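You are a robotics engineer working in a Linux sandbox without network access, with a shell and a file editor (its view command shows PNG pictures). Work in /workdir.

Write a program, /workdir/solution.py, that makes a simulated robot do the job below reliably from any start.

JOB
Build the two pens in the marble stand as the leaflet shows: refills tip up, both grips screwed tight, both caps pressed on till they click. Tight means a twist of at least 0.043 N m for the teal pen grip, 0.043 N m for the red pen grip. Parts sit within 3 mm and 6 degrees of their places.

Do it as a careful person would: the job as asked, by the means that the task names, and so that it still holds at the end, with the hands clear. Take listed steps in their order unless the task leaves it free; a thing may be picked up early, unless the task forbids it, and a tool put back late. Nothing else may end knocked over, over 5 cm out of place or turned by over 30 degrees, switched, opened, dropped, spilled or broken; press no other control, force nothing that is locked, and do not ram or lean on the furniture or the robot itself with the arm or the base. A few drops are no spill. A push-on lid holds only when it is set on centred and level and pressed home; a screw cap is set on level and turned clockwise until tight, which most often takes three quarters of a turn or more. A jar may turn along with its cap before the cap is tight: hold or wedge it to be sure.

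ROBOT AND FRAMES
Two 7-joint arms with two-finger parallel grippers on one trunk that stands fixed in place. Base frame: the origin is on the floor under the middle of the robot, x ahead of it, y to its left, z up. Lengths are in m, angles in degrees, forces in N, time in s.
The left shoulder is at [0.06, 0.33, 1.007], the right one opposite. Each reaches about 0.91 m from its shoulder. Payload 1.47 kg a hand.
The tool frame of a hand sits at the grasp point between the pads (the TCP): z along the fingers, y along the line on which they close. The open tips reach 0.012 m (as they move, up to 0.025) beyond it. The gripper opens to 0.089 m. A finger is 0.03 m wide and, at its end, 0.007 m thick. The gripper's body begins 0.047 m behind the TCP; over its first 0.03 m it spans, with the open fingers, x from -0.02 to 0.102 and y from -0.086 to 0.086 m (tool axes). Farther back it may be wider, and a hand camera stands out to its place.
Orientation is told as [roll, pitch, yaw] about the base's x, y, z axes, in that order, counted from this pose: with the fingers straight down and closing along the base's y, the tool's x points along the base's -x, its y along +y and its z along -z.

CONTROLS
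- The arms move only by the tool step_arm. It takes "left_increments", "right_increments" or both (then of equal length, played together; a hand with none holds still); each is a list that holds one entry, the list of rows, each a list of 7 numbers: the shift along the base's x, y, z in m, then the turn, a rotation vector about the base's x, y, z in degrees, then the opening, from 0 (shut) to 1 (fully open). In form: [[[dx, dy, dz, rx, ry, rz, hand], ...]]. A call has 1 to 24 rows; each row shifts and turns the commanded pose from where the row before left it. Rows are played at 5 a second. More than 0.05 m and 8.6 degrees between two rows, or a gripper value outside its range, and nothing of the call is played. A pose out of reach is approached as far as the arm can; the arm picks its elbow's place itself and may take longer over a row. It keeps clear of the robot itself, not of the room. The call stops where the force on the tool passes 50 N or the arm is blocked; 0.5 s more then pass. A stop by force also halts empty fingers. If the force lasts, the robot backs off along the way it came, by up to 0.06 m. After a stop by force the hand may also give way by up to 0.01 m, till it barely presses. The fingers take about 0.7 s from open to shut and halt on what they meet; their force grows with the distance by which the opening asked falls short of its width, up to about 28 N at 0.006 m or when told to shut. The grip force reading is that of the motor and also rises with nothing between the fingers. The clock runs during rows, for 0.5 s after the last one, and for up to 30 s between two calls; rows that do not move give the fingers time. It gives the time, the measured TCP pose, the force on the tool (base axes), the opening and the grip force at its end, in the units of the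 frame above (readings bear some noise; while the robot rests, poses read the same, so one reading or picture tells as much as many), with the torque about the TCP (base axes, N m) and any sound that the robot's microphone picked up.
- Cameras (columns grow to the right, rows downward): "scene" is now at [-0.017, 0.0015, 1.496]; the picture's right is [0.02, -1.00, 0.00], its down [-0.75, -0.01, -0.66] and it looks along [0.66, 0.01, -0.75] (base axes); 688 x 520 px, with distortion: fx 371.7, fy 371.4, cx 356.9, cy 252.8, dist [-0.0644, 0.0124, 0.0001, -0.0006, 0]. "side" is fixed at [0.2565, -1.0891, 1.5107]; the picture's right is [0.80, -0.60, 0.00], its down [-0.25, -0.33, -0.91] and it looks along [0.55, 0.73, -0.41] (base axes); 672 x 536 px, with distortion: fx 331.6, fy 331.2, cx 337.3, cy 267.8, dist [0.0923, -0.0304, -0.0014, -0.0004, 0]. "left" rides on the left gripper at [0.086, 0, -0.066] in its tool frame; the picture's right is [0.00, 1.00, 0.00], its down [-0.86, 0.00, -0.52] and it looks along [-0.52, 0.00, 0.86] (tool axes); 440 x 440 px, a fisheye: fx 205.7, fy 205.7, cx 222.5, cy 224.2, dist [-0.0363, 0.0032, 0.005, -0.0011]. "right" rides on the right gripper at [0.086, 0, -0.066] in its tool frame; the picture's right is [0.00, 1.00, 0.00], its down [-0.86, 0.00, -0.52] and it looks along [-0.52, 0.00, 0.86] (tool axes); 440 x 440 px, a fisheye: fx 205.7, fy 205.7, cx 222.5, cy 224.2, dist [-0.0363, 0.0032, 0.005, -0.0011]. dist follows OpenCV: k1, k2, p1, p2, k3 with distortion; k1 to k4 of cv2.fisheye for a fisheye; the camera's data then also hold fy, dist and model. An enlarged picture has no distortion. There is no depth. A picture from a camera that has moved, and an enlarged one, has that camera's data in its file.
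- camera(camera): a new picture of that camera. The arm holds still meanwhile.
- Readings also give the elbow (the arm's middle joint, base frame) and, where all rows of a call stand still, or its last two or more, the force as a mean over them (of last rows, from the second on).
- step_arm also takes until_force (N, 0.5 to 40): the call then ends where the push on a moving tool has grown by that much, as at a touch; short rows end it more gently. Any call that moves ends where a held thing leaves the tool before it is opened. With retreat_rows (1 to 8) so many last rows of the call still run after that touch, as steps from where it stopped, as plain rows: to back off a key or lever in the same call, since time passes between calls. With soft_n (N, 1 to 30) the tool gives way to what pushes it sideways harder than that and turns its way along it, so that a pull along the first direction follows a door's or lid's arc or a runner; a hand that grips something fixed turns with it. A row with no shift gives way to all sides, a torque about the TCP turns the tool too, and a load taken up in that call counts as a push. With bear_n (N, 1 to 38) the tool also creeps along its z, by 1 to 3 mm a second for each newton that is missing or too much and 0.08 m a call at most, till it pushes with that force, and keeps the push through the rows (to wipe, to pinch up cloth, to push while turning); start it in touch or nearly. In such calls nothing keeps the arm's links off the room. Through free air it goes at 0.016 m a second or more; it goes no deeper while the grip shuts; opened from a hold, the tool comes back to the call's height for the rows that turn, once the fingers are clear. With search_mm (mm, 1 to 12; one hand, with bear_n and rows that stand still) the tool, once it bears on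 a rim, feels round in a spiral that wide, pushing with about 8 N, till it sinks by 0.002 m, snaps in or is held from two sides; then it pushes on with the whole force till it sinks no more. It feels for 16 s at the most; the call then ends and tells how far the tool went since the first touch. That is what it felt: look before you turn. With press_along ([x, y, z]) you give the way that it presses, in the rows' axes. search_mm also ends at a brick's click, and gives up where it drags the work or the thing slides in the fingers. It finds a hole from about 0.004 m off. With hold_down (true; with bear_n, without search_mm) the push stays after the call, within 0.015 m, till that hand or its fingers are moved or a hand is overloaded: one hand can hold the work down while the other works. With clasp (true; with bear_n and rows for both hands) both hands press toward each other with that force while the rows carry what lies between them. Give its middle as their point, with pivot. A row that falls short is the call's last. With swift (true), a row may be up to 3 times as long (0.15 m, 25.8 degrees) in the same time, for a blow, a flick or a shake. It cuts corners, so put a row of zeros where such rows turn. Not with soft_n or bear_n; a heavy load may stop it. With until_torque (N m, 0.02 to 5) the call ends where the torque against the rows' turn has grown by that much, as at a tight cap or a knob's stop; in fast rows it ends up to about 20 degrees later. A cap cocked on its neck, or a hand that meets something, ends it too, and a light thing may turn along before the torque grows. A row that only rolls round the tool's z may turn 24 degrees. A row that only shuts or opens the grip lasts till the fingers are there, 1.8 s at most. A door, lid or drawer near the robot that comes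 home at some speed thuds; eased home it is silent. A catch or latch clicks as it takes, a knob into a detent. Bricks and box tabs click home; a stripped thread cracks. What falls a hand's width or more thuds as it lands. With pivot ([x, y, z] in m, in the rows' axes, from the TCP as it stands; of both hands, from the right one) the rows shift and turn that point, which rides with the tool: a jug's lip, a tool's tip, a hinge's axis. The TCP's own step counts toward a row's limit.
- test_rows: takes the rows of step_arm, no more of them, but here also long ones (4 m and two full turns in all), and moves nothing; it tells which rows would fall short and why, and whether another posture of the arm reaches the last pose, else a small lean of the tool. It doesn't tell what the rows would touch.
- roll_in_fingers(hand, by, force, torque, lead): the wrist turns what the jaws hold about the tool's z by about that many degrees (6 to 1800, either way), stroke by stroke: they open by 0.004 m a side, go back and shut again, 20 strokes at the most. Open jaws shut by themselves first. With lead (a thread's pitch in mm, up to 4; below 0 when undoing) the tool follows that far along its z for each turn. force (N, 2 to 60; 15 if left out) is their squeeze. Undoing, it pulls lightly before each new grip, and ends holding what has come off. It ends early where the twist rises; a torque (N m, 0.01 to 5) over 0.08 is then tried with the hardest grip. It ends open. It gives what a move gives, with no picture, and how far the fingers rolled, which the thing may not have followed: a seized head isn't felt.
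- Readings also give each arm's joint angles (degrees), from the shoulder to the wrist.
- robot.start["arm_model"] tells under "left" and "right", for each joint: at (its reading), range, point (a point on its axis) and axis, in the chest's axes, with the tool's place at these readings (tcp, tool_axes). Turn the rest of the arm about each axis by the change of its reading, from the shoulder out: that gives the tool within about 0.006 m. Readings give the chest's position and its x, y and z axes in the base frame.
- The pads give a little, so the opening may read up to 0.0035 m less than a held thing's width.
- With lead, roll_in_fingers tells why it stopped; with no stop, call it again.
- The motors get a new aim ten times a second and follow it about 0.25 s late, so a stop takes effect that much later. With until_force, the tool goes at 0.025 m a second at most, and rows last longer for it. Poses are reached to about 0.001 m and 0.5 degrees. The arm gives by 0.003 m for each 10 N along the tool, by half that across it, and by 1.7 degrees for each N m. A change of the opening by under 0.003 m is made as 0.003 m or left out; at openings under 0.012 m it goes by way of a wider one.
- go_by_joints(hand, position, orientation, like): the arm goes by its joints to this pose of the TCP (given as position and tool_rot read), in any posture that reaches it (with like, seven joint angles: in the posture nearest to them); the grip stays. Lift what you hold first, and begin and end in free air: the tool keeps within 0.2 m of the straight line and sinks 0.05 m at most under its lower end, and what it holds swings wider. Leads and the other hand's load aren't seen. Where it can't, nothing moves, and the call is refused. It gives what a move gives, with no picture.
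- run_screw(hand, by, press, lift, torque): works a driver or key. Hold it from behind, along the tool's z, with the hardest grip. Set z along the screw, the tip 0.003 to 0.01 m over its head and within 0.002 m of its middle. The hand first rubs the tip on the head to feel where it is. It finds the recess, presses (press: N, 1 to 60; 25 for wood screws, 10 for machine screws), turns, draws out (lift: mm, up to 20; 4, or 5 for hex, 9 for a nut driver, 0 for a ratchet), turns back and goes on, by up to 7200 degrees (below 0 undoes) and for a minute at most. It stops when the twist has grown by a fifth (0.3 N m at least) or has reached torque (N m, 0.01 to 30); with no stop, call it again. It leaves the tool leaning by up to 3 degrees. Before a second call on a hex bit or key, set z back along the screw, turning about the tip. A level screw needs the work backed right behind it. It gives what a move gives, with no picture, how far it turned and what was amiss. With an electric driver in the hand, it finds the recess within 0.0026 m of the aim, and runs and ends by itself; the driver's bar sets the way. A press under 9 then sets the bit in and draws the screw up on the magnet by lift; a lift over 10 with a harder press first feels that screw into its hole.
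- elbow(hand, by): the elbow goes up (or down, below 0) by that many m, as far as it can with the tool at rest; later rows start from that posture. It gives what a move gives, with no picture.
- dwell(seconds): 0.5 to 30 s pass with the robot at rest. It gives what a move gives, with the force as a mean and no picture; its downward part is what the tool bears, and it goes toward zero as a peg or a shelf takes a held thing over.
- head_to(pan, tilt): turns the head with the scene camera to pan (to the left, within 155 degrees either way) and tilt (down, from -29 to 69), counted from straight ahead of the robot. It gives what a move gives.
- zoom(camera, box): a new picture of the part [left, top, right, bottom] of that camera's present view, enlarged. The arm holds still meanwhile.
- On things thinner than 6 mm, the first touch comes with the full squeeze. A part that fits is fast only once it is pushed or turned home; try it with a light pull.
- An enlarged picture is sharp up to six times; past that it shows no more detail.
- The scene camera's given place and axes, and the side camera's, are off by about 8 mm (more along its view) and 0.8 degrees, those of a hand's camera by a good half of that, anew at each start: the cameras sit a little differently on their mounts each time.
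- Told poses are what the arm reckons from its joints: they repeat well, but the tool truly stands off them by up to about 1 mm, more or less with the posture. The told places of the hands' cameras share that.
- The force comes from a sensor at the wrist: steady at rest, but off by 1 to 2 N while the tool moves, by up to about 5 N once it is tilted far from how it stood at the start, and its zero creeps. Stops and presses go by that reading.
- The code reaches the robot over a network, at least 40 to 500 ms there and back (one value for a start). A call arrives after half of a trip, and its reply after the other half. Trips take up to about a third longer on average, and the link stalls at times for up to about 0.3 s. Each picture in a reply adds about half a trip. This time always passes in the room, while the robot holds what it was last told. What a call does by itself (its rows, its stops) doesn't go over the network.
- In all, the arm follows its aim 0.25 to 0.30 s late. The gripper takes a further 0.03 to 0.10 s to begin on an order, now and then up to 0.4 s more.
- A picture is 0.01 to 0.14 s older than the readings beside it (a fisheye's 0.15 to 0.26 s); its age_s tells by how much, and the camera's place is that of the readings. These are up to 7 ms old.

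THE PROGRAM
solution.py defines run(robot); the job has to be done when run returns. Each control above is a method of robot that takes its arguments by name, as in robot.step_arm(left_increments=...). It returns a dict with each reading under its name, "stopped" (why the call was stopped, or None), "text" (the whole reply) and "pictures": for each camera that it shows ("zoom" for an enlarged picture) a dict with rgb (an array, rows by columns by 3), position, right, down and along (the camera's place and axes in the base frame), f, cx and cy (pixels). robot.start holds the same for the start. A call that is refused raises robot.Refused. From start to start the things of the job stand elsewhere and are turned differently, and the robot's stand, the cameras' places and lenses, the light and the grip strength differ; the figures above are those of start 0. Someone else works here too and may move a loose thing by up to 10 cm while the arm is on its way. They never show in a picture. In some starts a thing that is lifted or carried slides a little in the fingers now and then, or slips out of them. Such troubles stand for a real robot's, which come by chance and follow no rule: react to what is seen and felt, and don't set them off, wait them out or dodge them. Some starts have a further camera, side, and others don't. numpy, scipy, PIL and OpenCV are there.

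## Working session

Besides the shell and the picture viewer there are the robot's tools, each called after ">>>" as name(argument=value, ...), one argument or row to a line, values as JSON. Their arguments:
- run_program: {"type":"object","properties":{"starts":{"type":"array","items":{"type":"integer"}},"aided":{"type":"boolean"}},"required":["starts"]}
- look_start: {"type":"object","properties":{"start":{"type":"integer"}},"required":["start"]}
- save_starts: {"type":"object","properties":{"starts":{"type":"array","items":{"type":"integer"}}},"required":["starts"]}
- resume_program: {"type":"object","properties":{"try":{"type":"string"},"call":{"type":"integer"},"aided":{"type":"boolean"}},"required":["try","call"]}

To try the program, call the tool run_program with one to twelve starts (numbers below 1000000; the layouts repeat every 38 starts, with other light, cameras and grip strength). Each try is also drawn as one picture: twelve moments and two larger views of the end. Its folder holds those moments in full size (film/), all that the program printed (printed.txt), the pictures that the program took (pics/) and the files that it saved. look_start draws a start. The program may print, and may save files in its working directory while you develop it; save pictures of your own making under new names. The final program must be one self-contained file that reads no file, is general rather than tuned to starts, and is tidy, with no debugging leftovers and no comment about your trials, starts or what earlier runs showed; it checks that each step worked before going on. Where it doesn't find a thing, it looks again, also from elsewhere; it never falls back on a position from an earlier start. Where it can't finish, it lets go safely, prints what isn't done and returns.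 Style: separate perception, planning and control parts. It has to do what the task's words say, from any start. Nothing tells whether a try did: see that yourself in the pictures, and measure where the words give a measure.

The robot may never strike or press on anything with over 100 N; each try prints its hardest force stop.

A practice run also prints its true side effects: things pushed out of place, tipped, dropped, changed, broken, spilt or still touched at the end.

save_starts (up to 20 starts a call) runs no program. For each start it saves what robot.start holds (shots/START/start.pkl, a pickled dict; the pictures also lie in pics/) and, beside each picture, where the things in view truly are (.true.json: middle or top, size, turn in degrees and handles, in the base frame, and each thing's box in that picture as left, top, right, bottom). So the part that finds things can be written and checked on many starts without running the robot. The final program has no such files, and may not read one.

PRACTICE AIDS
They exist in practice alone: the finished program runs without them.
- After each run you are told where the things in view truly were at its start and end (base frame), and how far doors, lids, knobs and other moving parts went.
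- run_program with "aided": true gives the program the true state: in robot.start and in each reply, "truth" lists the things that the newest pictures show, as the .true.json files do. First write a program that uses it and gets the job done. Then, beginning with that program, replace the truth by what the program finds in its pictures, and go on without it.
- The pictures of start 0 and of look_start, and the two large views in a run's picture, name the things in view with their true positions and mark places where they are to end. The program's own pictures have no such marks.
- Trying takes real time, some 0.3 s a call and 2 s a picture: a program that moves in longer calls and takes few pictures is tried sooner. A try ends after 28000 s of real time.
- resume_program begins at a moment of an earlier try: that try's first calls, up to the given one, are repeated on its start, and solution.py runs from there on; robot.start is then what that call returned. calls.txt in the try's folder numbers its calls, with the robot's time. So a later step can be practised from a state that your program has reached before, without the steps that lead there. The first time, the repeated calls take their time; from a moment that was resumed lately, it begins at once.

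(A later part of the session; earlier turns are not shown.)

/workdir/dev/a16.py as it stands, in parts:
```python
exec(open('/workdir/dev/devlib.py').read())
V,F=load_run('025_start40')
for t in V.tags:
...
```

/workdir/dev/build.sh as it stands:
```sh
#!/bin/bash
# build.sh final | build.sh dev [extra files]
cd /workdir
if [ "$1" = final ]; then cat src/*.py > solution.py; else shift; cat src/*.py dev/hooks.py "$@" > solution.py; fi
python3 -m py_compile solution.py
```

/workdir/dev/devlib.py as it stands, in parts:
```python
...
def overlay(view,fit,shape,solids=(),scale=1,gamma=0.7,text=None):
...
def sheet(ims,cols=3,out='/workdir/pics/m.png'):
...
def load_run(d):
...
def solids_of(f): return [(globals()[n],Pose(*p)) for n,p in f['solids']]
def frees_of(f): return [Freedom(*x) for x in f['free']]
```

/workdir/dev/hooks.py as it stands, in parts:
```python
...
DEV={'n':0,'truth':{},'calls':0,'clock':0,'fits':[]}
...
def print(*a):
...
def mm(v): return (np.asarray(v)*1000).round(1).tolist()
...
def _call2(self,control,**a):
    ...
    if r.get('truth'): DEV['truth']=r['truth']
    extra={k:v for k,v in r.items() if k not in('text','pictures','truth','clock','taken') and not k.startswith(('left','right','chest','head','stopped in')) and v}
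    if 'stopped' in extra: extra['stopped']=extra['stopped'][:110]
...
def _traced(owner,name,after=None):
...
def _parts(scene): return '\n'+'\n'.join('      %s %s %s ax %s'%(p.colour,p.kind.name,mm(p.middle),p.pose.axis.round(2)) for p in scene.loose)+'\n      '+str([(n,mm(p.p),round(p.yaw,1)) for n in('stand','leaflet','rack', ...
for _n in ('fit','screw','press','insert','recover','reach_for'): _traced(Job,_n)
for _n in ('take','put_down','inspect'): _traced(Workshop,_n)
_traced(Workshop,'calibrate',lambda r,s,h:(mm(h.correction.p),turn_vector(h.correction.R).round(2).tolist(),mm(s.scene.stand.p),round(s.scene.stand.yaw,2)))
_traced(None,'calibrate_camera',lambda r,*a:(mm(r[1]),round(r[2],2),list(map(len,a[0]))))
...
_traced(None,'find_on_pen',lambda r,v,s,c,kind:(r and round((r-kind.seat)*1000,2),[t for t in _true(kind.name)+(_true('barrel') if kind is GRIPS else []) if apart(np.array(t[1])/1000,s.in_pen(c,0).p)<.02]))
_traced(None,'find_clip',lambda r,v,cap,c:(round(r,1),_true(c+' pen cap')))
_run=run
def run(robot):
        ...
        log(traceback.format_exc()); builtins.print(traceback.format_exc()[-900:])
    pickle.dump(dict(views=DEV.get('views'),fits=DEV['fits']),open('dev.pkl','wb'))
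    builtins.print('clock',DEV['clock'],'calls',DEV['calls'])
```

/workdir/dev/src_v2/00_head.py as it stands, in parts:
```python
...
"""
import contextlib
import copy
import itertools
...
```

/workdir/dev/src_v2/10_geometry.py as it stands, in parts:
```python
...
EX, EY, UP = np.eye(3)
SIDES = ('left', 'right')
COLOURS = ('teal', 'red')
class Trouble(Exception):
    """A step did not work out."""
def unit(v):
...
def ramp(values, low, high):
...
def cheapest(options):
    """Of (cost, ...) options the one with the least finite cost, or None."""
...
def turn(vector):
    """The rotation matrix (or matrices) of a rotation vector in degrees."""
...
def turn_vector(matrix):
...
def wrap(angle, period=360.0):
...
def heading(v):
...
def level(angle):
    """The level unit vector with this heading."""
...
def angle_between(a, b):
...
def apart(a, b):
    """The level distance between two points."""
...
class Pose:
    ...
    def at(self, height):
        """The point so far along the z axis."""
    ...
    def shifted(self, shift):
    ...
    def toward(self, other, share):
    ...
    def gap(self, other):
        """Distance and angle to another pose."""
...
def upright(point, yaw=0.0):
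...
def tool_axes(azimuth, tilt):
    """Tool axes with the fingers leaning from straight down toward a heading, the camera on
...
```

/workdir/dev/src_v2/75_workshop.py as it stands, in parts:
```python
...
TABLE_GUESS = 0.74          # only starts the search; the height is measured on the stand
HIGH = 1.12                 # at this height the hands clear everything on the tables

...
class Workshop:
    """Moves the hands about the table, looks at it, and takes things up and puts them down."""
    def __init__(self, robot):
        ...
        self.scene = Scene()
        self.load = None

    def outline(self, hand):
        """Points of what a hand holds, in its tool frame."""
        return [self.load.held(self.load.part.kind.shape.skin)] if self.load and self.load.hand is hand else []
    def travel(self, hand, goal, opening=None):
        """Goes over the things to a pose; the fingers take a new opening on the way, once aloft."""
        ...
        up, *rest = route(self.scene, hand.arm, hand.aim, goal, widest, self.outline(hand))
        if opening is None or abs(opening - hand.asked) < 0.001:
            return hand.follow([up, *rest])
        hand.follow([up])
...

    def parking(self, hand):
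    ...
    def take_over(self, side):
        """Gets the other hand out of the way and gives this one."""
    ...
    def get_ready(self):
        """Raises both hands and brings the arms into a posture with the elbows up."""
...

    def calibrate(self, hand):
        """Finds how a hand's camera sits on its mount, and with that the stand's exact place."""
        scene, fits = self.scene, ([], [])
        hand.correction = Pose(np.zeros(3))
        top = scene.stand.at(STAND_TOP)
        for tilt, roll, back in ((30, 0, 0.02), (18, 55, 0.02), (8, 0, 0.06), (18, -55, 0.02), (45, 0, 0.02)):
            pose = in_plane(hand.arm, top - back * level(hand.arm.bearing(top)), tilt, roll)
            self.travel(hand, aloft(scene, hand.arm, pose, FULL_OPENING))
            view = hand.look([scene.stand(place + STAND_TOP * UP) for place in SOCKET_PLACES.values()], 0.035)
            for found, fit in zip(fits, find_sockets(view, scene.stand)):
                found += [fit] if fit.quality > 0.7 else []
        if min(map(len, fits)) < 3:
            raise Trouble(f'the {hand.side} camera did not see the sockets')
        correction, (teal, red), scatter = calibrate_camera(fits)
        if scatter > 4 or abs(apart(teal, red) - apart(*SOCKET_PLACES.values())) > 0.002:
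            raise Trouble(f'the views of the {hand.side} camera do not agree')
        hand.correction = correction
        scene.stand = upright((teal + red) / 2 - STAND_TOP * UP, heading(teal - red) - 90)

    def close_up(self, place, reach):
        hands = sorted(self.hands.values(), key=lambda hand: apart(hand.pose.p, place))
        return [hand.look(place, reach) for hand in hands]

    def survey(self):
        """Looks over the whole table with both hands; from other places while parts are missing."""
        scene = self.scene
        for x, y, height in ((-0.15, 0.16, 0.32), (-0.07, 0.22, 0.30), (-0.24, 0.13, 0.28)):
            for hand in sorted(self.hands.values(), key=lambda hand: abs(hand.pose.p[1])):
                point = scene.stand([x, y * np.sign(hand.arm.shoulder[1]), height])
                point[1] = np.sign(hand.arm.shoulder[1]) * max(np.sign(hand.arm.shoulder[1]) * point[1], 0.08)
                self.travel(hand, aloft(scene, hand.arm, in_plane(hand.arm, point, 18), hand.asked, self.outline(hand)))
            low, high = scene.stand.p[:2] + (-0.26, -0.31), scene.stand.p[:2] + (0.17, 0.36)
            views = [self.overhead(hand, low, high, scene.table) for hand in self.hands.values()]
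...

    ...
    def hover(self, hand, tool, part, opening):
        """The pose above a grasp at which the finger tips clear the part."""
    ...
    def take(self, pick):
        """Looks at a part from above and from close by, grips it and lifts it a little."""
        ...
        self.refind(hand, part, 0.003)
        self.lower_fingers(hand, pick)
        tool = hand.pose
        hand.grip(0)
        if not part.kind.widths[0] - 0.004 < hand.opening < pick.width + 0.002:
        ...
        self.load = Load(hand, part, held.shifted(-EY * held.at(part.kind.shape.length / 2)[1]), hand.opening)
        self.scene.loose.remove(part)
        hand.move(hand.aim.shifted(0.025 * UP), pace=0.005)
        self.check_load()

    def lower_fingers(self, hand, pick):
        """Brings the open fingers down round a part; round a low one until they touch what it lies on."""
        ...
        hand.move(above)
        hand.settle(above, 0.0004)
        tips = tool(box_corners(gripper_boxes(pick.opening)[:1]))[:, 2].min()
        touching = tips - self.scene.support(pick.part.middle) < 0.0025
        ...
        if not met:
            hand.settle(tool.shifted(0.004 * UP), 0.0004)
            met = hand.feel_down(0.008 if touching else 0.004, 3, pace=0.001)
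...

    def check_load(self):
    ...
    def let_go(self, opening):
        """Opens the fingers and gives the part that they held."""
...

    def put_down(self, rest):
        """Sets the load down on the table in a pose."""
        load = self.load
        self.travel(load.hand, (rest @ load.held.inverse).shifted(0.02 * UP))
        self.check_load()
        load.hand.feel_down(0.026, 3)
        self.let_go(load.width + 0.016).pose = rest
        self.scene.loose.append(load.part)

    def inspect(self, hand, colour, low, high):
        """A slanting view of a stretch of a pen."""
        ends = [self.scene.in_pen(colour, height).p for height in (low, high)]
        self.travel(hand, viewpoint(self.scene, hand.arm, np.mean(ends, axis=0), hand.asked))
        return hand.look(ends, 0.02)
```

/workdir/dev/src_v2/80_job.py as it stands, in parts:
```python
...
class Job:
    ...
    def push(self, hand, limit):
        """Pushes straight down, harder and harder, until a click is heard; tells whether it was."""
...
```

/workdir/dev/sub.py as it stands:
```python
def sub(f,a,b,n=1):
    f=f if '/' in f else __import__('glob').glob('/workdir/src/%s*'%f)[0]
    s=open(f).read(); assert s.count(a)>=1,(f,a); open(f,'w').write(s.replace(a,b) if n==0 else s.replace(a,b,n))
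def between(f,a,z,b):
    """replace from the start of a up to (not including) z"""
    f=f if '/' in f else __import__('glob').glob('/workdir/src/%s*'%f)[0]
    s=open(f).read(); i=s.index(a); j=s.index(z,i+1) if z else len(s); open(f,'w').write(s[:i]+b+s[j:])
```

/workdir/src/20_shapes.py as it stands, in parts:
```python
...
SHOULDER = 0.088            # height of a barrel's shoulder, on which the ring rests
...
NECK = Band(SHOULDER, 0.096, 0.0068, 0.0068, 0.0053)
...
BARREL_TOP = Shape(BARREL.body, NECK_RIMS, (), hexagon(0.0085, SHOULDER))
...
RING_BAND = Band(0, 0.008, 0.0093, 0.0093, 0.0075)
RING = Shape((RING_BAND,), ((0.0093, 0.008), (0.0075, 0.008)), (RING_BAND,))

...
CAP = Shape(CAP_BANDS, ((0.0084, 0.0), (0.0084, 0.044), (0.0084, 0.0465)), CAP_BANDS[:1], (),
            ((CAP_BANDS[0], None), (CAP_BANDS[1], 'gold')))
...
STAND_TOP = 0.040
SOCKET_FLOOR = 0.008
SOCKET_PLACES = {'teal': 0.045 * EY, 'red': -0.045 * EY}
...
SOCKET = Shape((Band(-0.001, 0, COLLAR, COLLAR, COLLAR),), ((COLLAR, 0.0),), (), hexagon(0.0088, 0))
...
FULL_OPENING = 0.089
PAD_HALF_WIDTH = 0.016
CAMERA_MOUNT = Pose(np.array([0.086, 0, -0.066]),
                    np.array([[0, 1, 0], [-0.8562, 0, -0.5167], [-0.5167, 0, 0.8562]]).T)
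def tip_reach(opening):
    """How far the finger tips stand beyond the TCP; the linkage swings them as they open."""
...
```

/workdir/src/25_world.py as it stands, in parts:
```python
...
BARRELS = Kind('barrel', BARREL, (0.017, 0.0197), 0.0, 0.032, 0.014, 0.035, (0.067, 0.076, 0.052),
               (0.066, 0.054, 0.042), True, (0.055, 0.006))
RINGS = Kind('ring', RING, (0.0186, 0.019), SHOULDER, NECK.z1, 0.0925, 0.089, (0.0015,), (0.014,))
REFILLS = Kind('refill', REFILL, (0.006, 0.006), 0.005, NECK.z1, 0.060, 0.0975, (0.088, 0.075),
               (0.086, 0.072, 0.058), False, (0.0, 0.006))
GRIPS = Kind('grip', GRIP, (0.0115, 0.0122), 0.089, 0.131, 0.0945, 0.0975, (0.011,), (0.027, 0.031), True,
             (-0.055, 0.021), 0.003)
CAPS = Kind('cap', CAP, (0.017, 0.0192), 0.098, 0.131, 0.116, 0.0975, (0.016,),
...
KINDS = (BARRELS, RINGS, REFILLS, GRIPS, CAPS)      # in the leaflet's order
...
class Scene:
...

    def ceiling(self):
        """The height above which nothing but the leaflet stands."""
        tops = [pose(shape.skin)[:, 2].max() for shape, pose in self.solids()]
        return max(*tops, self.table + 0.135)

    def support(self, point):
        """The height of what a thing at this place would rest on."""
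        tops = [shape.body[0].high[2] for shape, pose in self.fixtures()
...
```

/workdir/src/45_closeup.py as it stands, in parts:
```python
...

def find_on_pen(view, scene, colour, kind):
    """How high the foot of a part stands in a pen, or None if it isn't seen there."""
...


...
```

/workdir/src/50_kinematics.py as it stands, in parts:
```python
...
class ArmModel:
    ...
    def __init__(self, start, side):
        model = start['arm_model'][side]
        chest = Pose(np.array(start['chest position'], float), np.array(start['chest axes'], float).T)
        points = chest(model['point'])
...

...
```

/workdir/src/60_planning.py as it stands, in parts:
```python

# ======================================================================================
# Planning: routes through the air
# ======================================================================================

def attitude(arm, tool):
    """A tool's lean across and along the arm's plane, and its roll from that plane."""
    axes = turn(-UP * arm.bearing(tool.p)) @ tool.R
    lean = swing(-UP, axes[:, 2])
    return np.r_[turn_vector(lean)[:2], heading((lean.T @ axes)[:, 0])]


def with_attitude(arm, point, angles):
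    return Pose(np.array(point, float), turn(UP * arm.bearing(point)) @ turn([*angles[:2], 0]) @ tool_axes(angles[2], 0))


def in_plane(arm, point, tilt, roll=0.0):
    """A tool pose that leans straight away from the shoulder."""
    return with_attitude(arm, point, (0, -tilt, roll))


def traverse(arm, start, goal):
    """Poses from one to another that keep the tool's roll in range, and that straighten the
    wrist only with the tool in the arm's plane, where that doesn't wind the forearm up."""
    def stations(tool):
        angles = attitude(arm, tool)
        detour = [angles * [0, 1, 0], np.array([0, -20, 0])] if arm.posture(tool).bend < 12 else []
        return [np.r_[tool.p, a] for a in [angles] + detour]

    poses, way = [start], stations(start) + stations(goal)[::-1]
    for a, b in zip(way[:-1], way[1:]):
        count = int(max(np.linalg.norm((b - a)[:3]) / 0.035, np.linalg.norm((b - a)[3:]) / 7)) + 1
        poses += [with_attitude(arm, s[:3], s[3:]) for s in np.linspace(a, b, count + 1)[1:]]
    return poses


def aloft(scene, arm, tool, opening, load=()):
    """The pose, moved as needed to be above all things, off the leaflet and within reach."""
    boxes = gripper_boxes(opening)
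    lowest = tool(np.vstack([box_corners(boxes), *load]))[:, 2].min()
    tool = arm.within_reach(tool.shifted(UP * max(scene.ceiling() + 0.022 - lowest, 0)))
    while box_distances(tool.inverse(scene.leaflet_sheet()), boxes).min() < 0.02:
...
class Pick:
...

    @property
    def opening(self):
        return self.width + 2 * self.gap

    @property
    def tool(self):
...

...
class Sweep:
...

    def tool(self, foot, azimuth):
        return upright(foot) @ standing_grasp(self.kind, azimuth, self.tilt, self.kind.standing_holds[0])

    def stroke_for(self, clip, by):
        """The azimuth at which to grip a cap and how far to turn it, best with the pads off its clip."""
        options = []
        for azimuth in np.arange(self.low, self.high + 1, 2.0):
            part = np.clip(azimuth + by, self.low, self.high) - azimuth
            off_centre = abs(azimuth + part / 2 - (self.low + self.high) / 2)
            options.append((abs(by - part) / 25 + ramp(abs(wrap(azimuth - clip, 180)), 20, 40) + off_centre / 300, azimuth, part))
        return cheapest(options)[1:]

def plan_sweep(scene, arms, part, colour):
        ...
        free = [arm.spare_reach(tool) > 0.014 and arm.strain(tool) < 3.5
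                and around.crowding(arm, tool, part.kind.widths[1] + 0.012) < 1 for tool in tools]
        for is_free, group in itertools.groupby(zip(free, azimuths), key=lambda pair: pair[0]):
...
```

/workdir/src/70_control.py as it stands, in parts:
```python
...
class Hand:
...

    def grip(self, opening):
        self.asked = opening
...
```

```bash
cd /workdir && python3 - <<'EOF'
exec(open('dev/sub.py').read())
between('25','    def ceiling(self):','    def support','''    def ceiling(self):
        """The height above which nothing but the leaflet stands, even with the next parts in the pens."""
        coming = KINDS[:1 + max(2, *map(len, self.pens.values()))]
        return max([pose(shape.skin)[:, 2].max() for shape, pose in self.solids()]
                   + [self.table + SOCKET_FLOOR + kind.seat + kind.travel + kind.shape.length for kind in coming])

''')
sub('60','''    def stroke_for(self, clip, by):''','''    def arc(self, tool, foot, azimuth, step):
        """Poses that swing a tool round the pen to an azimuth."""
        middle = (self.low + self.high) / 2
        by = azimuth - middle - wrap(heading(np.cross(UP, tool.R[:, 1])) - middle)
        return [tool.turned(turn(UP * angle), foot) for angle in np.linspace(0, by, 2 + int(abs(by) / (step + 0.01)))[1:]]

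    def stroke_for(self, clip, by):''')
sub('60','''"""The azimuth at which to grip a cap and how far to turn it, best with the pads off its clip."""''','''"""The azimuths at which to grip a cap and to let it go, best with the pads off its clip."""''')
sub('60','''            part = np.clip(azimuth + by, self.low, self.high) - azimuth
            off_centre = abs(azimuth + part / 2 - (self.low + self.high) / 2)
            options.append((abs(by - part) / 25 + ramp(abs(wrap(azimuth - clip, 180)), 20, 40) + off_centre / 300, azimuth, part))
''','''            end = np.clip(azimuth + by, self.low, self.high)
            off_centre = abs(azimuth + end - self.low - self.high) / 2
            options.append((abs(azimuth + by - end) / 25 + ramp(abs(wrap(azimuth - clip, 180)), 20, 40) + off_centre / 300,
                            azimuth, end))
''')
s=open('src/60_planning.py').read()+'''

def plan_press(arms, top):
    """(side, tool pose) to set the shut finger tips on a point: flat, or else with their lower edge."""
    options = []
    for arm, tilt in itertools.product(arms, (0, 8, 15, 22, 30)):
        axes = tool_axes(arm.bearing(top), tilt)
        tool = Pose(top - axes @ [0.001 - PAD_HALF_WIDTH if tilt else 0, 0, tip_reach(0)], axes)
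        options.append((lifting_strain(arm, tool, 0.03) + tilt / 10, arm.side, tool))
    best = cheapest(options)
    if not best:
        raise Trouble('no hand reaches the top of the pen')
    return best[1:]
'''
open('src/60_planning.py','w').write(s)

sub('70','''    def grip(self, opening):''','''    def push(self, limit):
        """Pushes straight down, harder and harder up to a force, until a click is heard; tells whether it was."""
        start, zero, clicked = self.pose, self.force[2], False
        for _ in range(20):
            drift = (self.pose.p - start.p) * [1, 1, 0]
            reply = self.play(self.cut([self.aim.shifted(-0.0025 * UP - drift)] * 2, 0.001))
            clicked = bool(reply.get('heard'))
            if clicked or reply['stopped'] or self.force[2] - zero > limit or self.pose.p[2] < start.p[2] - 0.012:
                break
        self.play(self.cut([start], 0.005))
        return clicked

    def grip(self, opening):''')

between('75','    def calibrate(self, hand):','    def close_up','''    def calibrate(self, hand):
        """Finds how a hand's camera sits on its mount; gives the stand's pose as that hand sees it."""
        scene, fits = self.scene, ([], [])
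        hand.correction = Pose(np.zeros(3))
        top = scene.stand.at(STAND_TOP)
        for tilt, roll, back in ((30, 0, 0.02), (18, 55, 0.02), (8, 0, 0.06), (18, -55, 0.02), (45, 0, 0.02)):
            pose = in_plane(hand.arm, top - back * level(hand.arm.bearing(top)), tilt, roll)
            self.travel(hand, aloft(scene, hand.arm, pose, FULL_OPENING))
            view = hand.look([scene.stand(place + STAND_TOP * UP) for place in SOCKET_PLACES.values()], 0.035)
            for found, fit in zip(fits, find_sockets(view, scene.stand)):
                found += [fit] if fit.quality > 0.7 else []
        if min(map(len, fits)) < 3:
            raise Trouble(f'the {hand.side} camera did not see the sockets')
        correction, (teal, red), scatter = calibrate_camera(fits)
        if scatter > 4 or abs(apart(teal, red) - apart(*SOCKET_PLACES.values())) > 0.002:
            raise Trouble(f'the views of the {hand.side} camera do not agree')
        hand.correction = correction
        return upright((teal + red) / 2 - STAND_TOP * UP, heading(teal - red) - 90)

    def calibrate_both(self):
        """Calibrates both cameras, and makes both hands agree on the stand's place."""
        seen = {}
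        for side in SIDES:
            self.scene.stand = seen[side] = self.calibrate(self.take_over(side))
        if seen['left'].gap(seen['right'])[0] > 0.005:
            raise Trouble("the hands do not agree on the stand's place")
        self.scene.stand = seen['left'].toward(seen['right'], 0.5)
        for side, hand in self.hands.items():
            hand.offset = self.scene.stand.p - seen[side].p
            hand.aim = hand.aim.shifted(hand.offset)

''')
between('75','    def survey(self):','            for hand in sorted(self.hands.values(), key=lambda hand: abs(hand.pose.p[1])):\n                point','''    def survey(self):
        """Looks over the whole table with both hands; from other places while parts are missing."""
        scene = self.scene
        for x, y, height in itertools.islice(self.lookouts, len(LOOKOUTS)):
''')
sub('75','''HIGH = 1.12  ''','''LOOKOUTS = ((-0.15, 0.16, 0.32), (-0.07, 0.22, 0.30), (-0.24, 0.13, 0.28))      # from the stand, to either side
HIGH = 1.12  ''')
sub('75','''        self.load = None

    def outline''','''        self.load = None
        self.lookouts = itertools.cycle(LOOKOUTS)

    def outline''')
sub('75','''        self.lower_fingers(hand, pick)
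        tool = hand.pose
''','''        self.scene.failed_grasps.append(pick.tool)
        self.lower_fingers(hand, pick)
        tool = hand.pose
''')
sub('75','''        self.scene.loose.remove(part)
''','''        self.scene.loose.remove(part)
        self.scene.failed_grasps.pop()
''')
sub('75','''        hand.settle(above, 0.0004)
''','')
sub('75','hand.settle(tool.shifted(0.004 * UP), 0.0004)','hand.settle(tool.shifted(0.004 * UP))')
between('75','    def put_down(self, rest):',None,'''    def put_down(self, rest):
        """Sets the load down on the table in a pose."""
        load = self.load
        self.travel(load.hand, (rest @ load.held.inverse).shifted(0.03 * UP))
        self.check_load()
        load.hand.feel_down(0.045, 3, pace=0.004)
        self.let_go(load.width + 0.016).pose = rest
        self.scene.loose.append(load.part)

    def inspect(self, hand, colour, low, high):
        """Yields slanting views of a stretch of a pen, each from another side."""
        ends = [self.scene.in_pen(colour, height).p for height in (low, high)]
        for tool in viewpoints(self.scene, hand.arm, np.mean(ends, axis=0), hand.asked)[:3]:
            self.travel(hand, tool)
            yield hand.look(ends, 0.02)
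''')
open('src/80_job.py','w').write('''

# ======================================================================================
# The job
# ======================================================================================

TIGHT = 0.07                # N m; the twist asked for, and room for the sensor's error
THREAD = 1100               # about how far a grip turns before it is tight
SOCKET_PLAY = 5.0           # how far tightening turns a barrel in its socket
HARDEST_PUSH = 43           # N
ATTEMPTS = 6


@dataclass(frozen=True)
class Step:
    action: object
    kind: Kind
    colour: str
    outcome: str

    def __str__(self):
        return f"the {self.colour} pen's {self.kind.name} {self.outcome}"


class Job:
    """The leaflet's steps, each checked, and tried again after a fresh look if it goes wrong."""

    def __init__(self, robot):
        self.shop = Workshop(robot)
        self.scene = self.shop.scene
        self.done = set()
        finishes = {GRIPS: [(self.screw, 'screwed tight')],
                    CAPS: [(self.turn_clip, 'turned to the front'), (self.press, 'pressed on'),
                           (self.check_clip, 'checked for its clip')]}
        self.steps = [Step(action, kind, colour, outcome) for kind, colour in itertools.product(KINDS, COLOURS)
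                      for action, outcome in [(self.fit, 'put in place'), *finishes.get(kind, [])]]

    def steps_left(self):
        return [step for step in self.steps if step not in self.done]

    def prepare(self):
        self.shop.get_ready()
        for _ in range(ATTEMPTS):
            try:
                self.shop.find_stand()
                return self.shop.calibrate_both()
            except Trouble as trouble:
                print(f'Trouble with getting ready: {trouble}.')
        raise Trouble('the cameras could not be calibrated')

    def work(self):
        self.prepare()
        failures, surveyed = collections.Counter(), False
        while self.steps_left():
            step = self.steps_left()[0]
            try:
                if not surveyed:
                    self.recover(step, failures[step])
                    surveyed = True
                step.action(step.kind, step.colour)
                self.done.add(step)
            except Trouble as trouble:
                print(f'Trouble with getting {step}: {trouble}.')
                failures[step] += 1
                surveyed = False
                if failures[step] == ATTEMPTS:
                    return

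    def recover(self, step, failures):
        """Frees empty fingers, looks over the table, and puts a load down that keeps failing."""
        shop = self.shop
        with contextlib.suppress(Trouble):
            if shop.load:
                shop.check_load()
        for hand in shop.hands.values():
            if not shop.outline(hand) and hand.asked == 0:
                hand.grip(hand.opening + 0.012)
        shop.survey()
        if shop.load and failures > 1:
            self.put_aside(step.colour)

    def put_aside(self, colour):
        shop, load = self.shop, self.shop.load
        rest = plan_putting(self.scene, shop.arms, load.hand.side, load.part, load.held, colour)
        if not rest:
            raise Trouble(f'there is no room to put the {load.part.kind.name} down')
        shop.take_over(load.hand.side)
        shop.put_down(rest)

    def finish(self):
        """Lets go of anything that is still held, and takes the hands away."""
        shop = self.shop
        if shop.load:
            with contextlib.suppress(Trouble):
                self.put_aside(self.steps_left()[0].colour)
        for hand in shop.hands.values():
            with contextlib.suppress(Trouble):
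                if not shop.outline(hand) and hand.asked == 0:
                    hand.grip(hand.opening + 0.012)
                if self.scene.stand:
                    shop.travel(hand, shop.parking(hand))

    # ---- putting a part in place ----

    def fit(self, kind, colour):
        """Puts a part into a pen; if one is unaccounted for, it may be there already."""
        shop, scene = self.shop, self.scene
        place = kind.seat + kind.travel
        if shop.load or scene.missing(kind, colour if kind.coloured else None) <= 0 or not self.seen_at(kind, colour, place):
            if not shop.load:
                shop.take(self.choose(kind, colour))
            if not any(self.insert(colour) for _ in range(3)):
                raise Trouble('it does not go in')
            shop.let_go(kind.widths[1] + 0.012)
            if not self.seen_at(kind, colour, place):
                raise Trouble('it is not seen in its place')
        scene.pens[colour].append(Part(kind, colour if kind.coloured else None, scene.in_pen(colour, place)))

    def choose(self, kind, colour):
        """The pick of a part for a pen; a part that lies awkwardly is first shifted."""
        shop, parts = self.shop, self.scene.supply(kind, colour)
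        if not parts:
            raise Trouble('the part was not found')
        pick = plan_pick(self.scene, shop.arms, parts, colour)
        shift = None if pick else plan_shift(self.scene, shop.arms, parts, colour)
        if shift:
            shop.take(shift[0])
            shop.put_down(shift[1])
            pick = plan_pick(self.scene, shop.arms, parts, colour)
        if not pick:
            raise Trouble('no hand can get at the part')
        return pick

    def line_up(self, colour):
        """Holds the load beside a pen's mouth, and measures both in one picture. Gives the pose
        that the part would have on the socket's floor."""
        shop, scene, load = self.shop, self.scene, self.shop.load
        hand, kind = shop.take_over(load.hand.side), load.part.kind
        placing = plan_placing(scene, hand.arm, load.part, load.held, colour)
        if not placing:
            raise Trouble('the hand cannot bring it to the pen')
        over = scene.in_pen(colour, kind.entry + 0.008) @ upright(np.zeros(3), placing[1])
        tool = over @ load.held.inverse
        forward = unit(np.cross(UP, tool.R[:, 1]))
        shop.travel(hand, tool.shifted(forward * (-0.022 if forward @ ((tool @ CAMERA_MOUNT).p - over.p) > -0.015 else 0.022)))
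        shop.check_load()
        guess = hand.pose @ load.held
        mouth = scene.in_pen(colour, min(kind.entry, NECK.z1)).p
        views = [hand.look([guess.p, guess.at(min(kind.shape.length, CAP.length)), mouth], 0.018)]
        if kind.shape.length > CAP.length:
            views.append(hand.look([guess.p, guess.at(kind.shape.length)], 0.016))
        pose = find_in_hand(views, kind, views[0].tool @ load.held, scene.solids())
        if not pose:
            raise Trouble('it is not seen in the fingers')
        load.held = views[0].tool.inverse @ pose
        floor = find_pen(views[0], scene, colour, {BARRELS: SOCKET, CAPS: RING}.get(kind, BARREL_TOP), [(kind.shape, pose)])
        if floor is None:
            raise Trouble('the pen is not where it was')
        return Pose(floor, over.R)

    def insert(self, colour):
        """Lowers the load into a pen, feeling for the mouth if it misses; tells whether it went in."""
        floor, load = self.line_up(colour), self.shop.load
        hand, kind = load.hand, load.part.kind
        tool = floor.shifted((kind.entry + 0.003) * UP) @ load.held.inverse
        hand.move(tool.shifted(0.004 * UP), tool, pace=0.01)
        hand.settle(tool)

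        def height():
            return (hand.pose @ load.held).p[2] - floor.p[2]

        low = release_height(kind, load.held) - 0.002
        for attempt in range(3):
            if attempt:
                hand.search_down(0.003)
            hand.feel_down(max(height() - low, 0), 3)
            self.shop.check_load()
            if height() < kind.engaged:
                return True
        return False

    def inspector(self, colour):
        """The hand that is at the stand; if neither is, the one on that pen's side."""
        pen = self.scene.in_pen(colour, 0).p
        return self.shop.take_over(min(self.shop.hands.values(), key=lambda hand: apart(hand.pose.p, pen)).side)

    def seen_at(self, kind, colour, height, tolerance=0.003):
        """Whether a part is seen in a pen with its foot at this height."""
        low = STAND_TOP - SOCKET_FLOOR if kind is BARRELS else SHOULDER
        views = self.shop.inspect(self.inspector(colour), colour, low, kind.seat + kind.shape.length)
        heights = (find_on_pen(view, self.scene, colour, kind) for view in views)
        return any(seen is not None and abs(seen - height) < tolerance for seen in heights)

    # ---- turning and pressing a part on its pen ----

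    def pinpoint(self, hand, colour):
        """The foot of the top part of a pen, from where the hand is. A part that has come off
        has to be put in place anew."""
        part = self.scene.pens[colour][-1]
        foot = find_top_part(hand.look(part.skin, 0.008), self.scene, part)
        if foot is None:
            self.doubt(colour)
        return foot

    def doubt(self, colour):
        part = self.scene.pens[colour].pop()
        self.done -= {step for step in self.steps if step.kind is part.kind and step.colour == colour}
        raise Trouble(f'the {part.kind.name} is not seen on the pen')

    def reach_for(self, hand, sweep, colour, azimuth):
        """Brings the open fingers round the top part of a pen, and gives that part's foot."""
        shop, part = self.shop, self.scene.pens[colour][-1]
        shop.travel(hand, shop.hover(hand, sweep.tool(part.pose.p, azimuth), part, sweep.opening), sweep.opening)
        foot = self.pinpoint(hand, colour)
        tool = sweep.tool(foot, azimuth)
        above = shop.hover(hand, tool, part, sweep.opening)
        hand.move(above)
        if hand.feel_down(above.p[2] - tool.p[2], 4, pace=0.004):
            raise Trouble('the fingers met something on the pen')
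        hand.settle(tool)
        return foot

    def clasp(self, hand, kind):
        hand.grip(0)
        if not kind.widths[0] - 0.004 < hand.opening < kind.widths[1] + 0.002:
            raise Trouble(f'the fingers did not close on the {kind.name}')

    def screw(self, kind, colour):
        """Turns the grip stroke by stroke, until two strokes in a row meet the full twist at once."""
        part = self.scene.pens[colour][-1]
        sweep = plan_sweep(self.scene, self.shop.arms, part, colour)
        hand, step = self.shop.take_over(sweep.side), 8 if sweep.tilt else 20
        foot = self.reach_for(hand, sweep, colour, sweep.high)
        turned = firm = 0
        while True:
            self.clasp(hand, kind)
            hand.play([hand.aim.shifted(-0.001 * UP)])
            met = turned > THREAD and hand.play(sweep.arc(hand.aim, foot, sweep.high - 30, 3), until_torque=TIGHT)['stopped']
            firm, end = (firm + 1, sweep.high - 45) if met else (0, sweep.low)
            hand.play(sweep.arc(hand.aim, foot, end, 5 if met else step))
            turned += sweep.high - end
            if firm == 2:
                break
            hand.grip(sweep.opening)
            if turned > 2 * THREAD:
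                raise Trouble('it does not get tight')
            hand.play(sweep.arc(hand.aim, foot, sweep.high, step) + [sweep.tool(foot, sweep.high)])
            hand.settle(sweep.tool(foot, sweep.high), 0.0007)
        hand.play(sweep.arc(hand.aim, foot, end + SOCKET_PLAY, 2.5))
        hand.grip(sweep.opening)
        if not self.seen_at(kind, colour, kind.seat, 0.0015):
            raise Trouble('it is not down on its seat')
        part.pose = self.scene.in_pen(colour, kind.seat)

    def clip_heading(self, hand, colour):
        part = self.scene.pens[colour][-1]
        for view in self.shop.inspect(hand, colour, SHOULDER, CAPS.seat + CAP.length):
            foot = find_top_part(view, self.scene, part)
            if foot is not None:
                return find_clip(view, upright(foot), colour)
        self.doubt(colour)

    def turn_clip(self, kind, colour, tolerance=2.5):
        """Turns a cap on its pen until its clip faces the front."""
        sweep = plan_sweep(self.scene, self.shop.arms, self.scene.pens[colour][-1], colour)
        for _ in range(7):
            clip = self.clip_heading(self.inspector(colour), colour)
            error = wrap(self.scene.stand.yaw + 180 - clip)
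            if abs(error) < tolerance:
                return
            hand = self.shop.take_over(sweep.side)
            azimuth, end = sweep.stroke_for(clip, error)
            foot = self.reach_for(hand, sweep, colour, azimuth)
            self.clasp(hand, kind)
            hand.play(sweep.arc(hand.aim, foot, end, 6))
            hand.grip(sweep.opening)
        raise Trouble('the clip does not come to the front')

    def check_clip(self, kind, colour):
        self.turn_clip(kind, colour, 4.5)

    def press(self, kind, colour):
        """Presses a cap on with the shut finger tips till it clicks."""
        shop, part = self.shop, self.scene.pens[colour][-1]
        side, tool = plan_press(shop.arms, part.pose.at(CAP.length))
        hand = shop.take_over(side)
        shop.travel(hand, tool.shifted(0.025 * UP), 0.0)
        tool = tool.shifted(self.pinpoint(hand, colour) - part.pose.p + 0.005 * UP)
        hand.move(tool)
        hand.settle(tool)
        if not hand.feel_down(0.012, 2, pace=0.001):
            self.doubt(colour)
        clicked = hand.push(HARDEST_PUSH)
        if not self.seen_at(kind, colour, kind.seat, 0.002 if clicked else 0.0006):
            raise Trouble('it did not click home')
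        part.pose = self.scene.in_pen(colour, kind.seat)


def run(robot):
    job = Job(robot)
    try:
        job.work()
    except Trouble as trouble:
        print(f'Stopped: {trouble}.')
    job.finish()
    for step in job.steps_left():
        print(f'Not done: {step}.')
''')
sub('00','import contextlib\n','import collections\nimport contextlib\n')
sub('60','''    def tool(self, foot, azimuth):''','''    @property
    def opening(self):
        return self.kind.widths[1] + 0.012

    def tool(self, foot, azimuth):''')
sub('60','around.crowding(arm, tool, part.kind.widths[1] + 0.012) < 1 for','around.crowding(arm, tool, sweep.opening) < 1 for')
sub('45','def find_on_pen(','''def find_top_part(view, scene, part):
    """The foot of the top part of a pen, which leans as far as its socket lets it, or None."""
    fit = fit_shape([view], part.kind.shape, part.pose, shifts(0.004) + [Freedom(UP, 0, 0.0004)], scene.solids([part]))
    return fit.pose.p if fit.quality > 0.45 else None


def find_on_pen(''')
sub('75','''        if opening is None or abs(opening - hand.asked) < 0.001:
''','''        if opening is None or abs(opening - hand.asked) < 0.001:
''')
sub('dev/hooks.py',"('fit','screw','press','insert','recover','reach_for')","('fit','screw','press','insert','recover','reach_for','turn_clip','put_aside')")
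sub('dev/hooks.py',"('take','put_down','inspect')","('take','put_down')")
sub('dev/hooks.py',"lambda r,s,h:(mm(h.correction.p),turn_vector(h.correction.R).round(2).tolist(),mm(s.scene.stand.p),round(s.scene.stand.yaw,2))","lambda r,s,h:(mm(h.correction.p),turn_vector(h.correction.R).round(2).tolist(),mm(r.p),round(r.yaw,2))")
sub('dev/hooks.py',"_traced(None,'find_clip'","_traced(None,'plan_press',lambda r,*a:(r[0],round(angle_between(r[1].axis,-UP))))\n_traced(None,'plan_shift',lambda r,*a:r and (r[0].side,r[0].width,mm(r[1].p)))\n_traced(None,'find_clip'")
EOF
cat > dev/a17.py <<'EOF'
exec(open('/workdir/dev/devlib.py').read())
V,F=load_run('025_start40')
sc=Scene(); sc.stand=upright([.6698,-.0152,.7403],-.32)
seq=[(76,'teal',BARRELS),(128,'red',BARRELS),(154,'teal',RINGS),(187,'red',RINGS),(215,'teal',REFILLS),(244,'red',REFILLS),(273,'teal',GRIPS),(351,'teal',None),(377,'red',GRIPS),(441,'red',None)]
ims=[]
for t,c,k in seq:
    v=V[t]
    if v.side=='left': v.camera=v.camera.shifted(np.array([-.0002,0,.0012])); v.tool=v.tool.shifted(np.array([-.0002,0,.0012]))
    fits=[]; ff=fit_shape
    def fit_shape(*a,**kw):
        r=ff(*a,**kw); fits.append((a,r)); return r
    kk=k or GRIPS
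    h=find_on_pen(v,sc,c,kk); a,r=fits[-1]
    if kk is GRIPS: ims.append(overlay(v,r,a[1],a[4],scale=2)[100:780,200:680])
    if k: sc.pens[c].append(Part(k,c,sc.in_pen(c,k.seat)))
    nk=KINDS[KINDS.index(kk)+1]; h2=find_on_pen(v,sc,c,nk)
    print(t,c,kk.name,h and round((h-kk.seat)*1000,2),round(r.quality,2),'| absent',nk.name,h2,round(fits[-1][1].quality,2))
    fit_shape=ff
sheet(ims,4)
EOF
python3 dev/a17.py
```

```text
76 teal barrel -0.36 0.88 | absent ring None 0.28
128 red barrel 0.01 0.9 | absent ring None 0.36
154 teal ring -0.75 1.0 | absent refill None 0.0
187 red ring -0.73 0.99 | absent refill None 0.0
215 teal refill -0.65 0.67 | absent grip None 0.3
244 red refill 0.58 0.68 | absent grip None 0.33
273 teal grip 1.25 0.77 | absent cap None 0.2
351 teal grip 0.16 0.87 | absent cap None 0.23
377 red grip 1.32 0.83 | absent cap None 0.21
441 red grip -0.01 0.84 | absent cap None 0.18
```

View /workdir/pics/m.png

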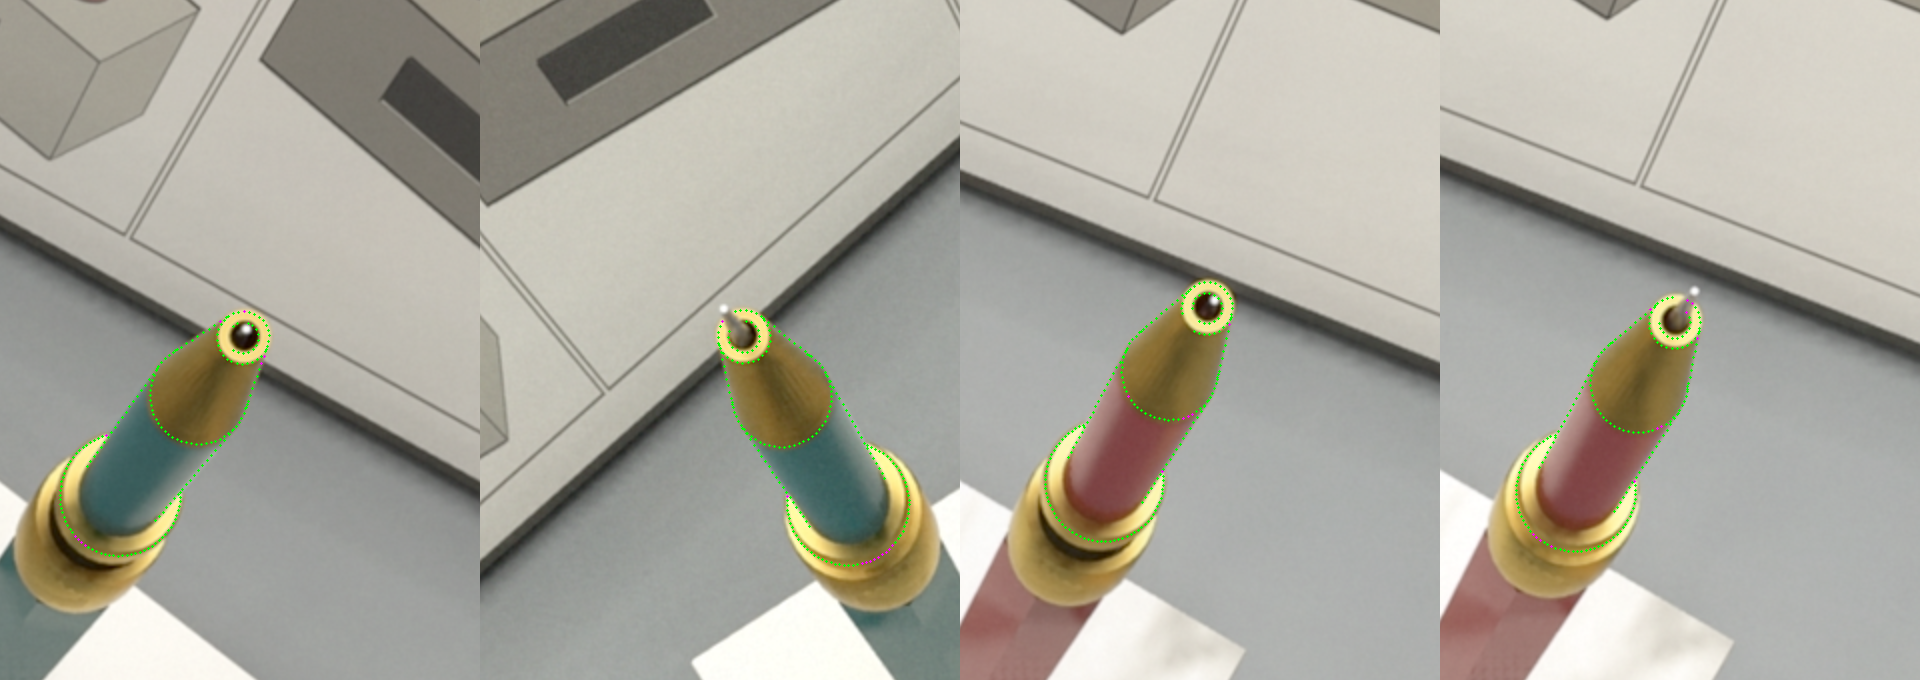

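```bash
cd /workdir && python3 - <<'EOF'
exec(open('dev/sub.py').read())
sub('20',"((0.0093, 0.008), (0.0075, 0.008)), (RING_BAND,))","((0.0093, 0.008), (0.0075, 0.008), (0.0093, 0.0)), (RING_BAND,))")
EOF
cat > dev/refit.py <<'EOF'
exec(open('/workdir/dev/devlib.py').read())
V,F=load_run(sys.argv[1]); ims=[]
for f in F:
    if (f['shape'] in sys.argv[2:] or str(f['n']) in sys.argv[2:]) and 'o' not in f['tags']:
        vs=[V[t] for t in f['tags']]; S=globals()[f['shape']]
        r=fit_shape(vs,S,Pose(*f['guess']),frees_of(f),solids_of(f),f['colour'])
        print(f['n'],f['tags'],'q %.2f -> %.2f'%(f['q'],r.quality),((r.pose.p-f['pose'][0])*1000).round(1))
        for v in vs[:2]:
            pts=v.project(r.pose(S.skin)); c=(pts.min(0)+pts.max(0))/2; s=max(np.ptp(pts,axis=0).max()*.75,40)
            im=overlay(v,r,S,solids_of(f),scale=3); im=cv2.getRectSubPix(im,(int(6*s),int(6*s)),tuple(map(float,c*3)))
            im=cv2.resize(im,(400,400),interpolation=cv2.INTER_AREA); cv2.putText(im,'%d %.2f'%(f['n'],r.quality),(5,15),0,0.5,(255,255,0)); ims.append(im)
sheet(ims[:12],4)
EOF
python3 dev/refit.py 025_start40 RING | head -20; python3 dev/a17.py
```

```text
65 [45] q 1.00 -> 0.91 [-0.  0.  0.]
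66 [45, 46] q 0.99 -> 0.94 [-0.   0.   0.1]
67 [47] q 1.00 -> 0.96 [-0.1 -0.   0. ]
68 [47, 48] q 0.91 -> 0.89 [-0.  -0.   0.2]
86 [130] q 0.99 -> 0.87 [-0.   0.  -0.1]
87 [132] q 0.86 -> 0.80 [ 0.1 -0.1  0.1]
88 [143] q 0.93 -> 0.84 [-0.1  0.1 -0.1]
89 [143] q 0.95 -> 0.96 [-0.7  0.3 -0.8]
92 [154] q 1.00 -> 0.97 [0.  0.  0.1]
93 [156] q 0.99 -> 0.85 [-0.   0.1 -0.1]
94 [158] q 0.91 -> 0.86 [ 0.1 -0.1  0.1]
95 [176] q 0.95 -> 0.83 [-0.1  0.1 -0.1]
96 [176] q 0.97 -> 0.96 [-0.9  0.5 -1.2]
99 [187] q 0.99 -> 0.99 [0.  0.  0.1]
119 [273] q 0.68 -> 0.79 [-1.7  0.   0. ]
122 [351] q 0.83 -> 0.89 [ 0.1 -0.  -0. ]
129 [377] q 0.59 -> 0.77 [-1.9 -0.1  0. ]
132 [441] q 0.84 -> 0.87 [ 0. -0. -0.]
138 [456] q 0.68 -> 0.66 [ 0.2 -0.1 -0. ]
141 [468] q 0.73 -> 0.62 [ 1.7 -1.2 -0. ]
76 teal barrel -0.36 0.88 | absent ring None 0.22
128 red barrel 0.01 0.9 | absent ring None 0.26
154 teal ring -0.73 0.98 | absent refill None 0.0
187 red ring -0.72 0.99 | absent refill None 0.0
215 teal refill -0.65 0.67 | absent grip None 0.31
244 red refill 0.58 0.68 | absent grip None 0.33
273 teal grip 3.29 0.82 | absent cap None 0.25
351 teal grip 0.1 0.87 | absent cap None 0.23
377 red grip 3.48 0.85 | absent cap None 0.22
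441 red grip -0.07 0.84 | absent cap None 0.19
```

```bash
cd /workdir && sed -n '1,3p;439,446p' runs/025_start40/calls.txt | cut -c1-120; python3 -m pyflakes --version; cat >> dev/hooks.py <<'EOF'
_steps_left=Job.steps_left
def _state(job):
    P=lambda p:p and (p.p.tolist(),p.R.tolist()); PP=lambda q:(KINDS.index(q.kind),q.colour,P(q.pose)); s=job.scene
    return dict(calls=DEV['calls'],fix={n:P(getattr(s,n)) for n in('stand','leaflet','rack','board')},loose=[PP(q) for q in s.loose],pens={c:[PP(q) for q in s.pens[c]] for c in COLOURS},
      hands={k:(P(h.aim),h.asked,P(h.correction),h.offset.tolist(),{a:(v if a!='rgb' else None) for a,v in h.lens.items() if a in('f','cx','cy','dist','rgb')}) for k,h in job.shop.hands.items()},done=[str(x) for x in job.done],start=DEV['start'])
def _steps_left2(self):
    if not self.shop.load and self.scene.stand and DEV.get('saved')!=DEV['calls']:
        DEV['saved']=DEV['calls']; DEV.setdefault('states',{})[DEV['calls']]=_state(self)
    return _steps_left(self)
Job.steps_left=_steps_left2
RESUME=None
_init=Job.__init__
def _init2(self,robot):
    J=lambda x:{k:J(v) for k,v in x.items()} if isinstance(x,dict) else np.asarray(x).tolist()
    if not RESUME:
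        DEV['start']={k:J(robot.start[k]) for k in('arm_model','chest position','chest axes')}
        return _init(self,robot)
    R=RESUME; DEV['calls']=R['calls']; DEV['start']=R['start']; P=lambda p:p and Pose(np.array(p[0]),np.array(p[1])); PP=lambda q:Part(KINDS[q[0]],q[1],P(q[2]))
    robot.start.update(R['start']); robot.start['pictures']={k:dict(h[4],rgb=np.zeros((440,440,3))) for k,h in R['hands'].items()}
    _init(self,robot); s=self.scene
    for n,p in R['fix'].items(): setattr(s,n,P(p))
    s.loose=[PP(q) for q in R['loose']]; s.pens={c:[PP(q) for q in R['pens'][c]] for c in COLOURS}
    for k,h in self.shop.hands.items():
        e=R['hands'][k]; h.aim,h.asked,h.correction,h.offset=P(e[0]),e[1],P(e[2]),np.array(e[3])
    self.done={x for x in self.steps if str(x) in R['done']}
    self.prepare=lambda:None
    first=[R.get('skip_survey',True)]; rec=self.recover
    def recover(*a):
        if first[0]: first[0]=False
        else: rec(*a)
    self.recover=recover
Job.__init__=_init2
EOF
sed -i "s/pickle.dump(dict(views=DEV.get('views'),fits=DEV\['fits'\])/pickle.dump(dict(views=DEV.get('views'),fits=DEV['fits'],states=DEV.get('states'))/" dev/hooks.py
cat > dev/resume.sh <<'EOF'
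#!/bin/bash
# resume.sh RUN [CALL] [extra]: lists saved states, or builds a dev solution that resumes at CALL
cd /workdir
python3 - "$@" <<'PY'
import pickle,sys,numpy as np
S=pickle.load(open('/workdir/runs/%s/dev.pkl'%sys.argv[1],'rb'))['states']
if len(sys.argv)<3: print({k:len(v['done']) for k,v in S.items()})
else: open('/workdir/dev/_resume.py','w').write('from numpy import array\nRESUME='+repr(S[int(sys.argv[2])])+'\n')
PY
[ -n "$2" ] && dev/build.sh dev dev/_resume.py $3
EOF
chmod +x dev/resume.sh; dev/build.sh dev; cat > dev/lint.py <<'EOF'
import ast,builtins,sys,re,glob
src=''.join(open(f).read() for f in sorted(glob.glob('/workdir/src/*.py')))
t=ast.parse(src); defined=set(dir(builtins)); used={}; attrs=set(); defs=[]
for n in ast.walk(t):
    if isinstance(n,(ast.FunctionDef,ast.ClassDef)): defined.add(n.name); defs.append(n.name)
    elif isinstance(n,ast.Name):
        if isinstance(n.ctx,ast.Load): used[n.id]=n.lineno
        else: defined.add(n.id); defs.append(n.id)
    elif isinstance(n,ast.arg): defined.add(n.arg)
    elif isinstance(n,ast.alias): defined.add(n.asname or n.name); defs.append(n.asname or n.name)
    elif isinstance(n,ast.ExceptHandler) and n.name: defined.add(n.name)
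    elif isinstance(n,ast.Attribute): attrs.add(n.attr)
print('undefined',[u for u in used if u not in defined])
print('unused',sorted({d for d in defs if d not in used and d not in attrs and not d.startswith('_')}))
print('long',[i+1 for i,l in enumerate(src.split('\n')) if len(l)>125])
EOF
python3 dev/lint.py
```

```text
1 1.4 s step_arm
2 3.0 s step_arm
3 7.0 s go_by_joints
439 872.3 s step_arm
440 873.7 s step_arm
441 874.1 s zoom
442 881.0 s step_arm
443 886.8 s step_arm
444 888.7 s step_arm
445 889.1 s zoom
446 892.1 s step_arm
undefined []
unused ['NECK_TOP', 'run', 'sides']
long [351, 935, 1032, 1402, 1403, 1426, 2018]
python3.13: No module named pyflakes
```

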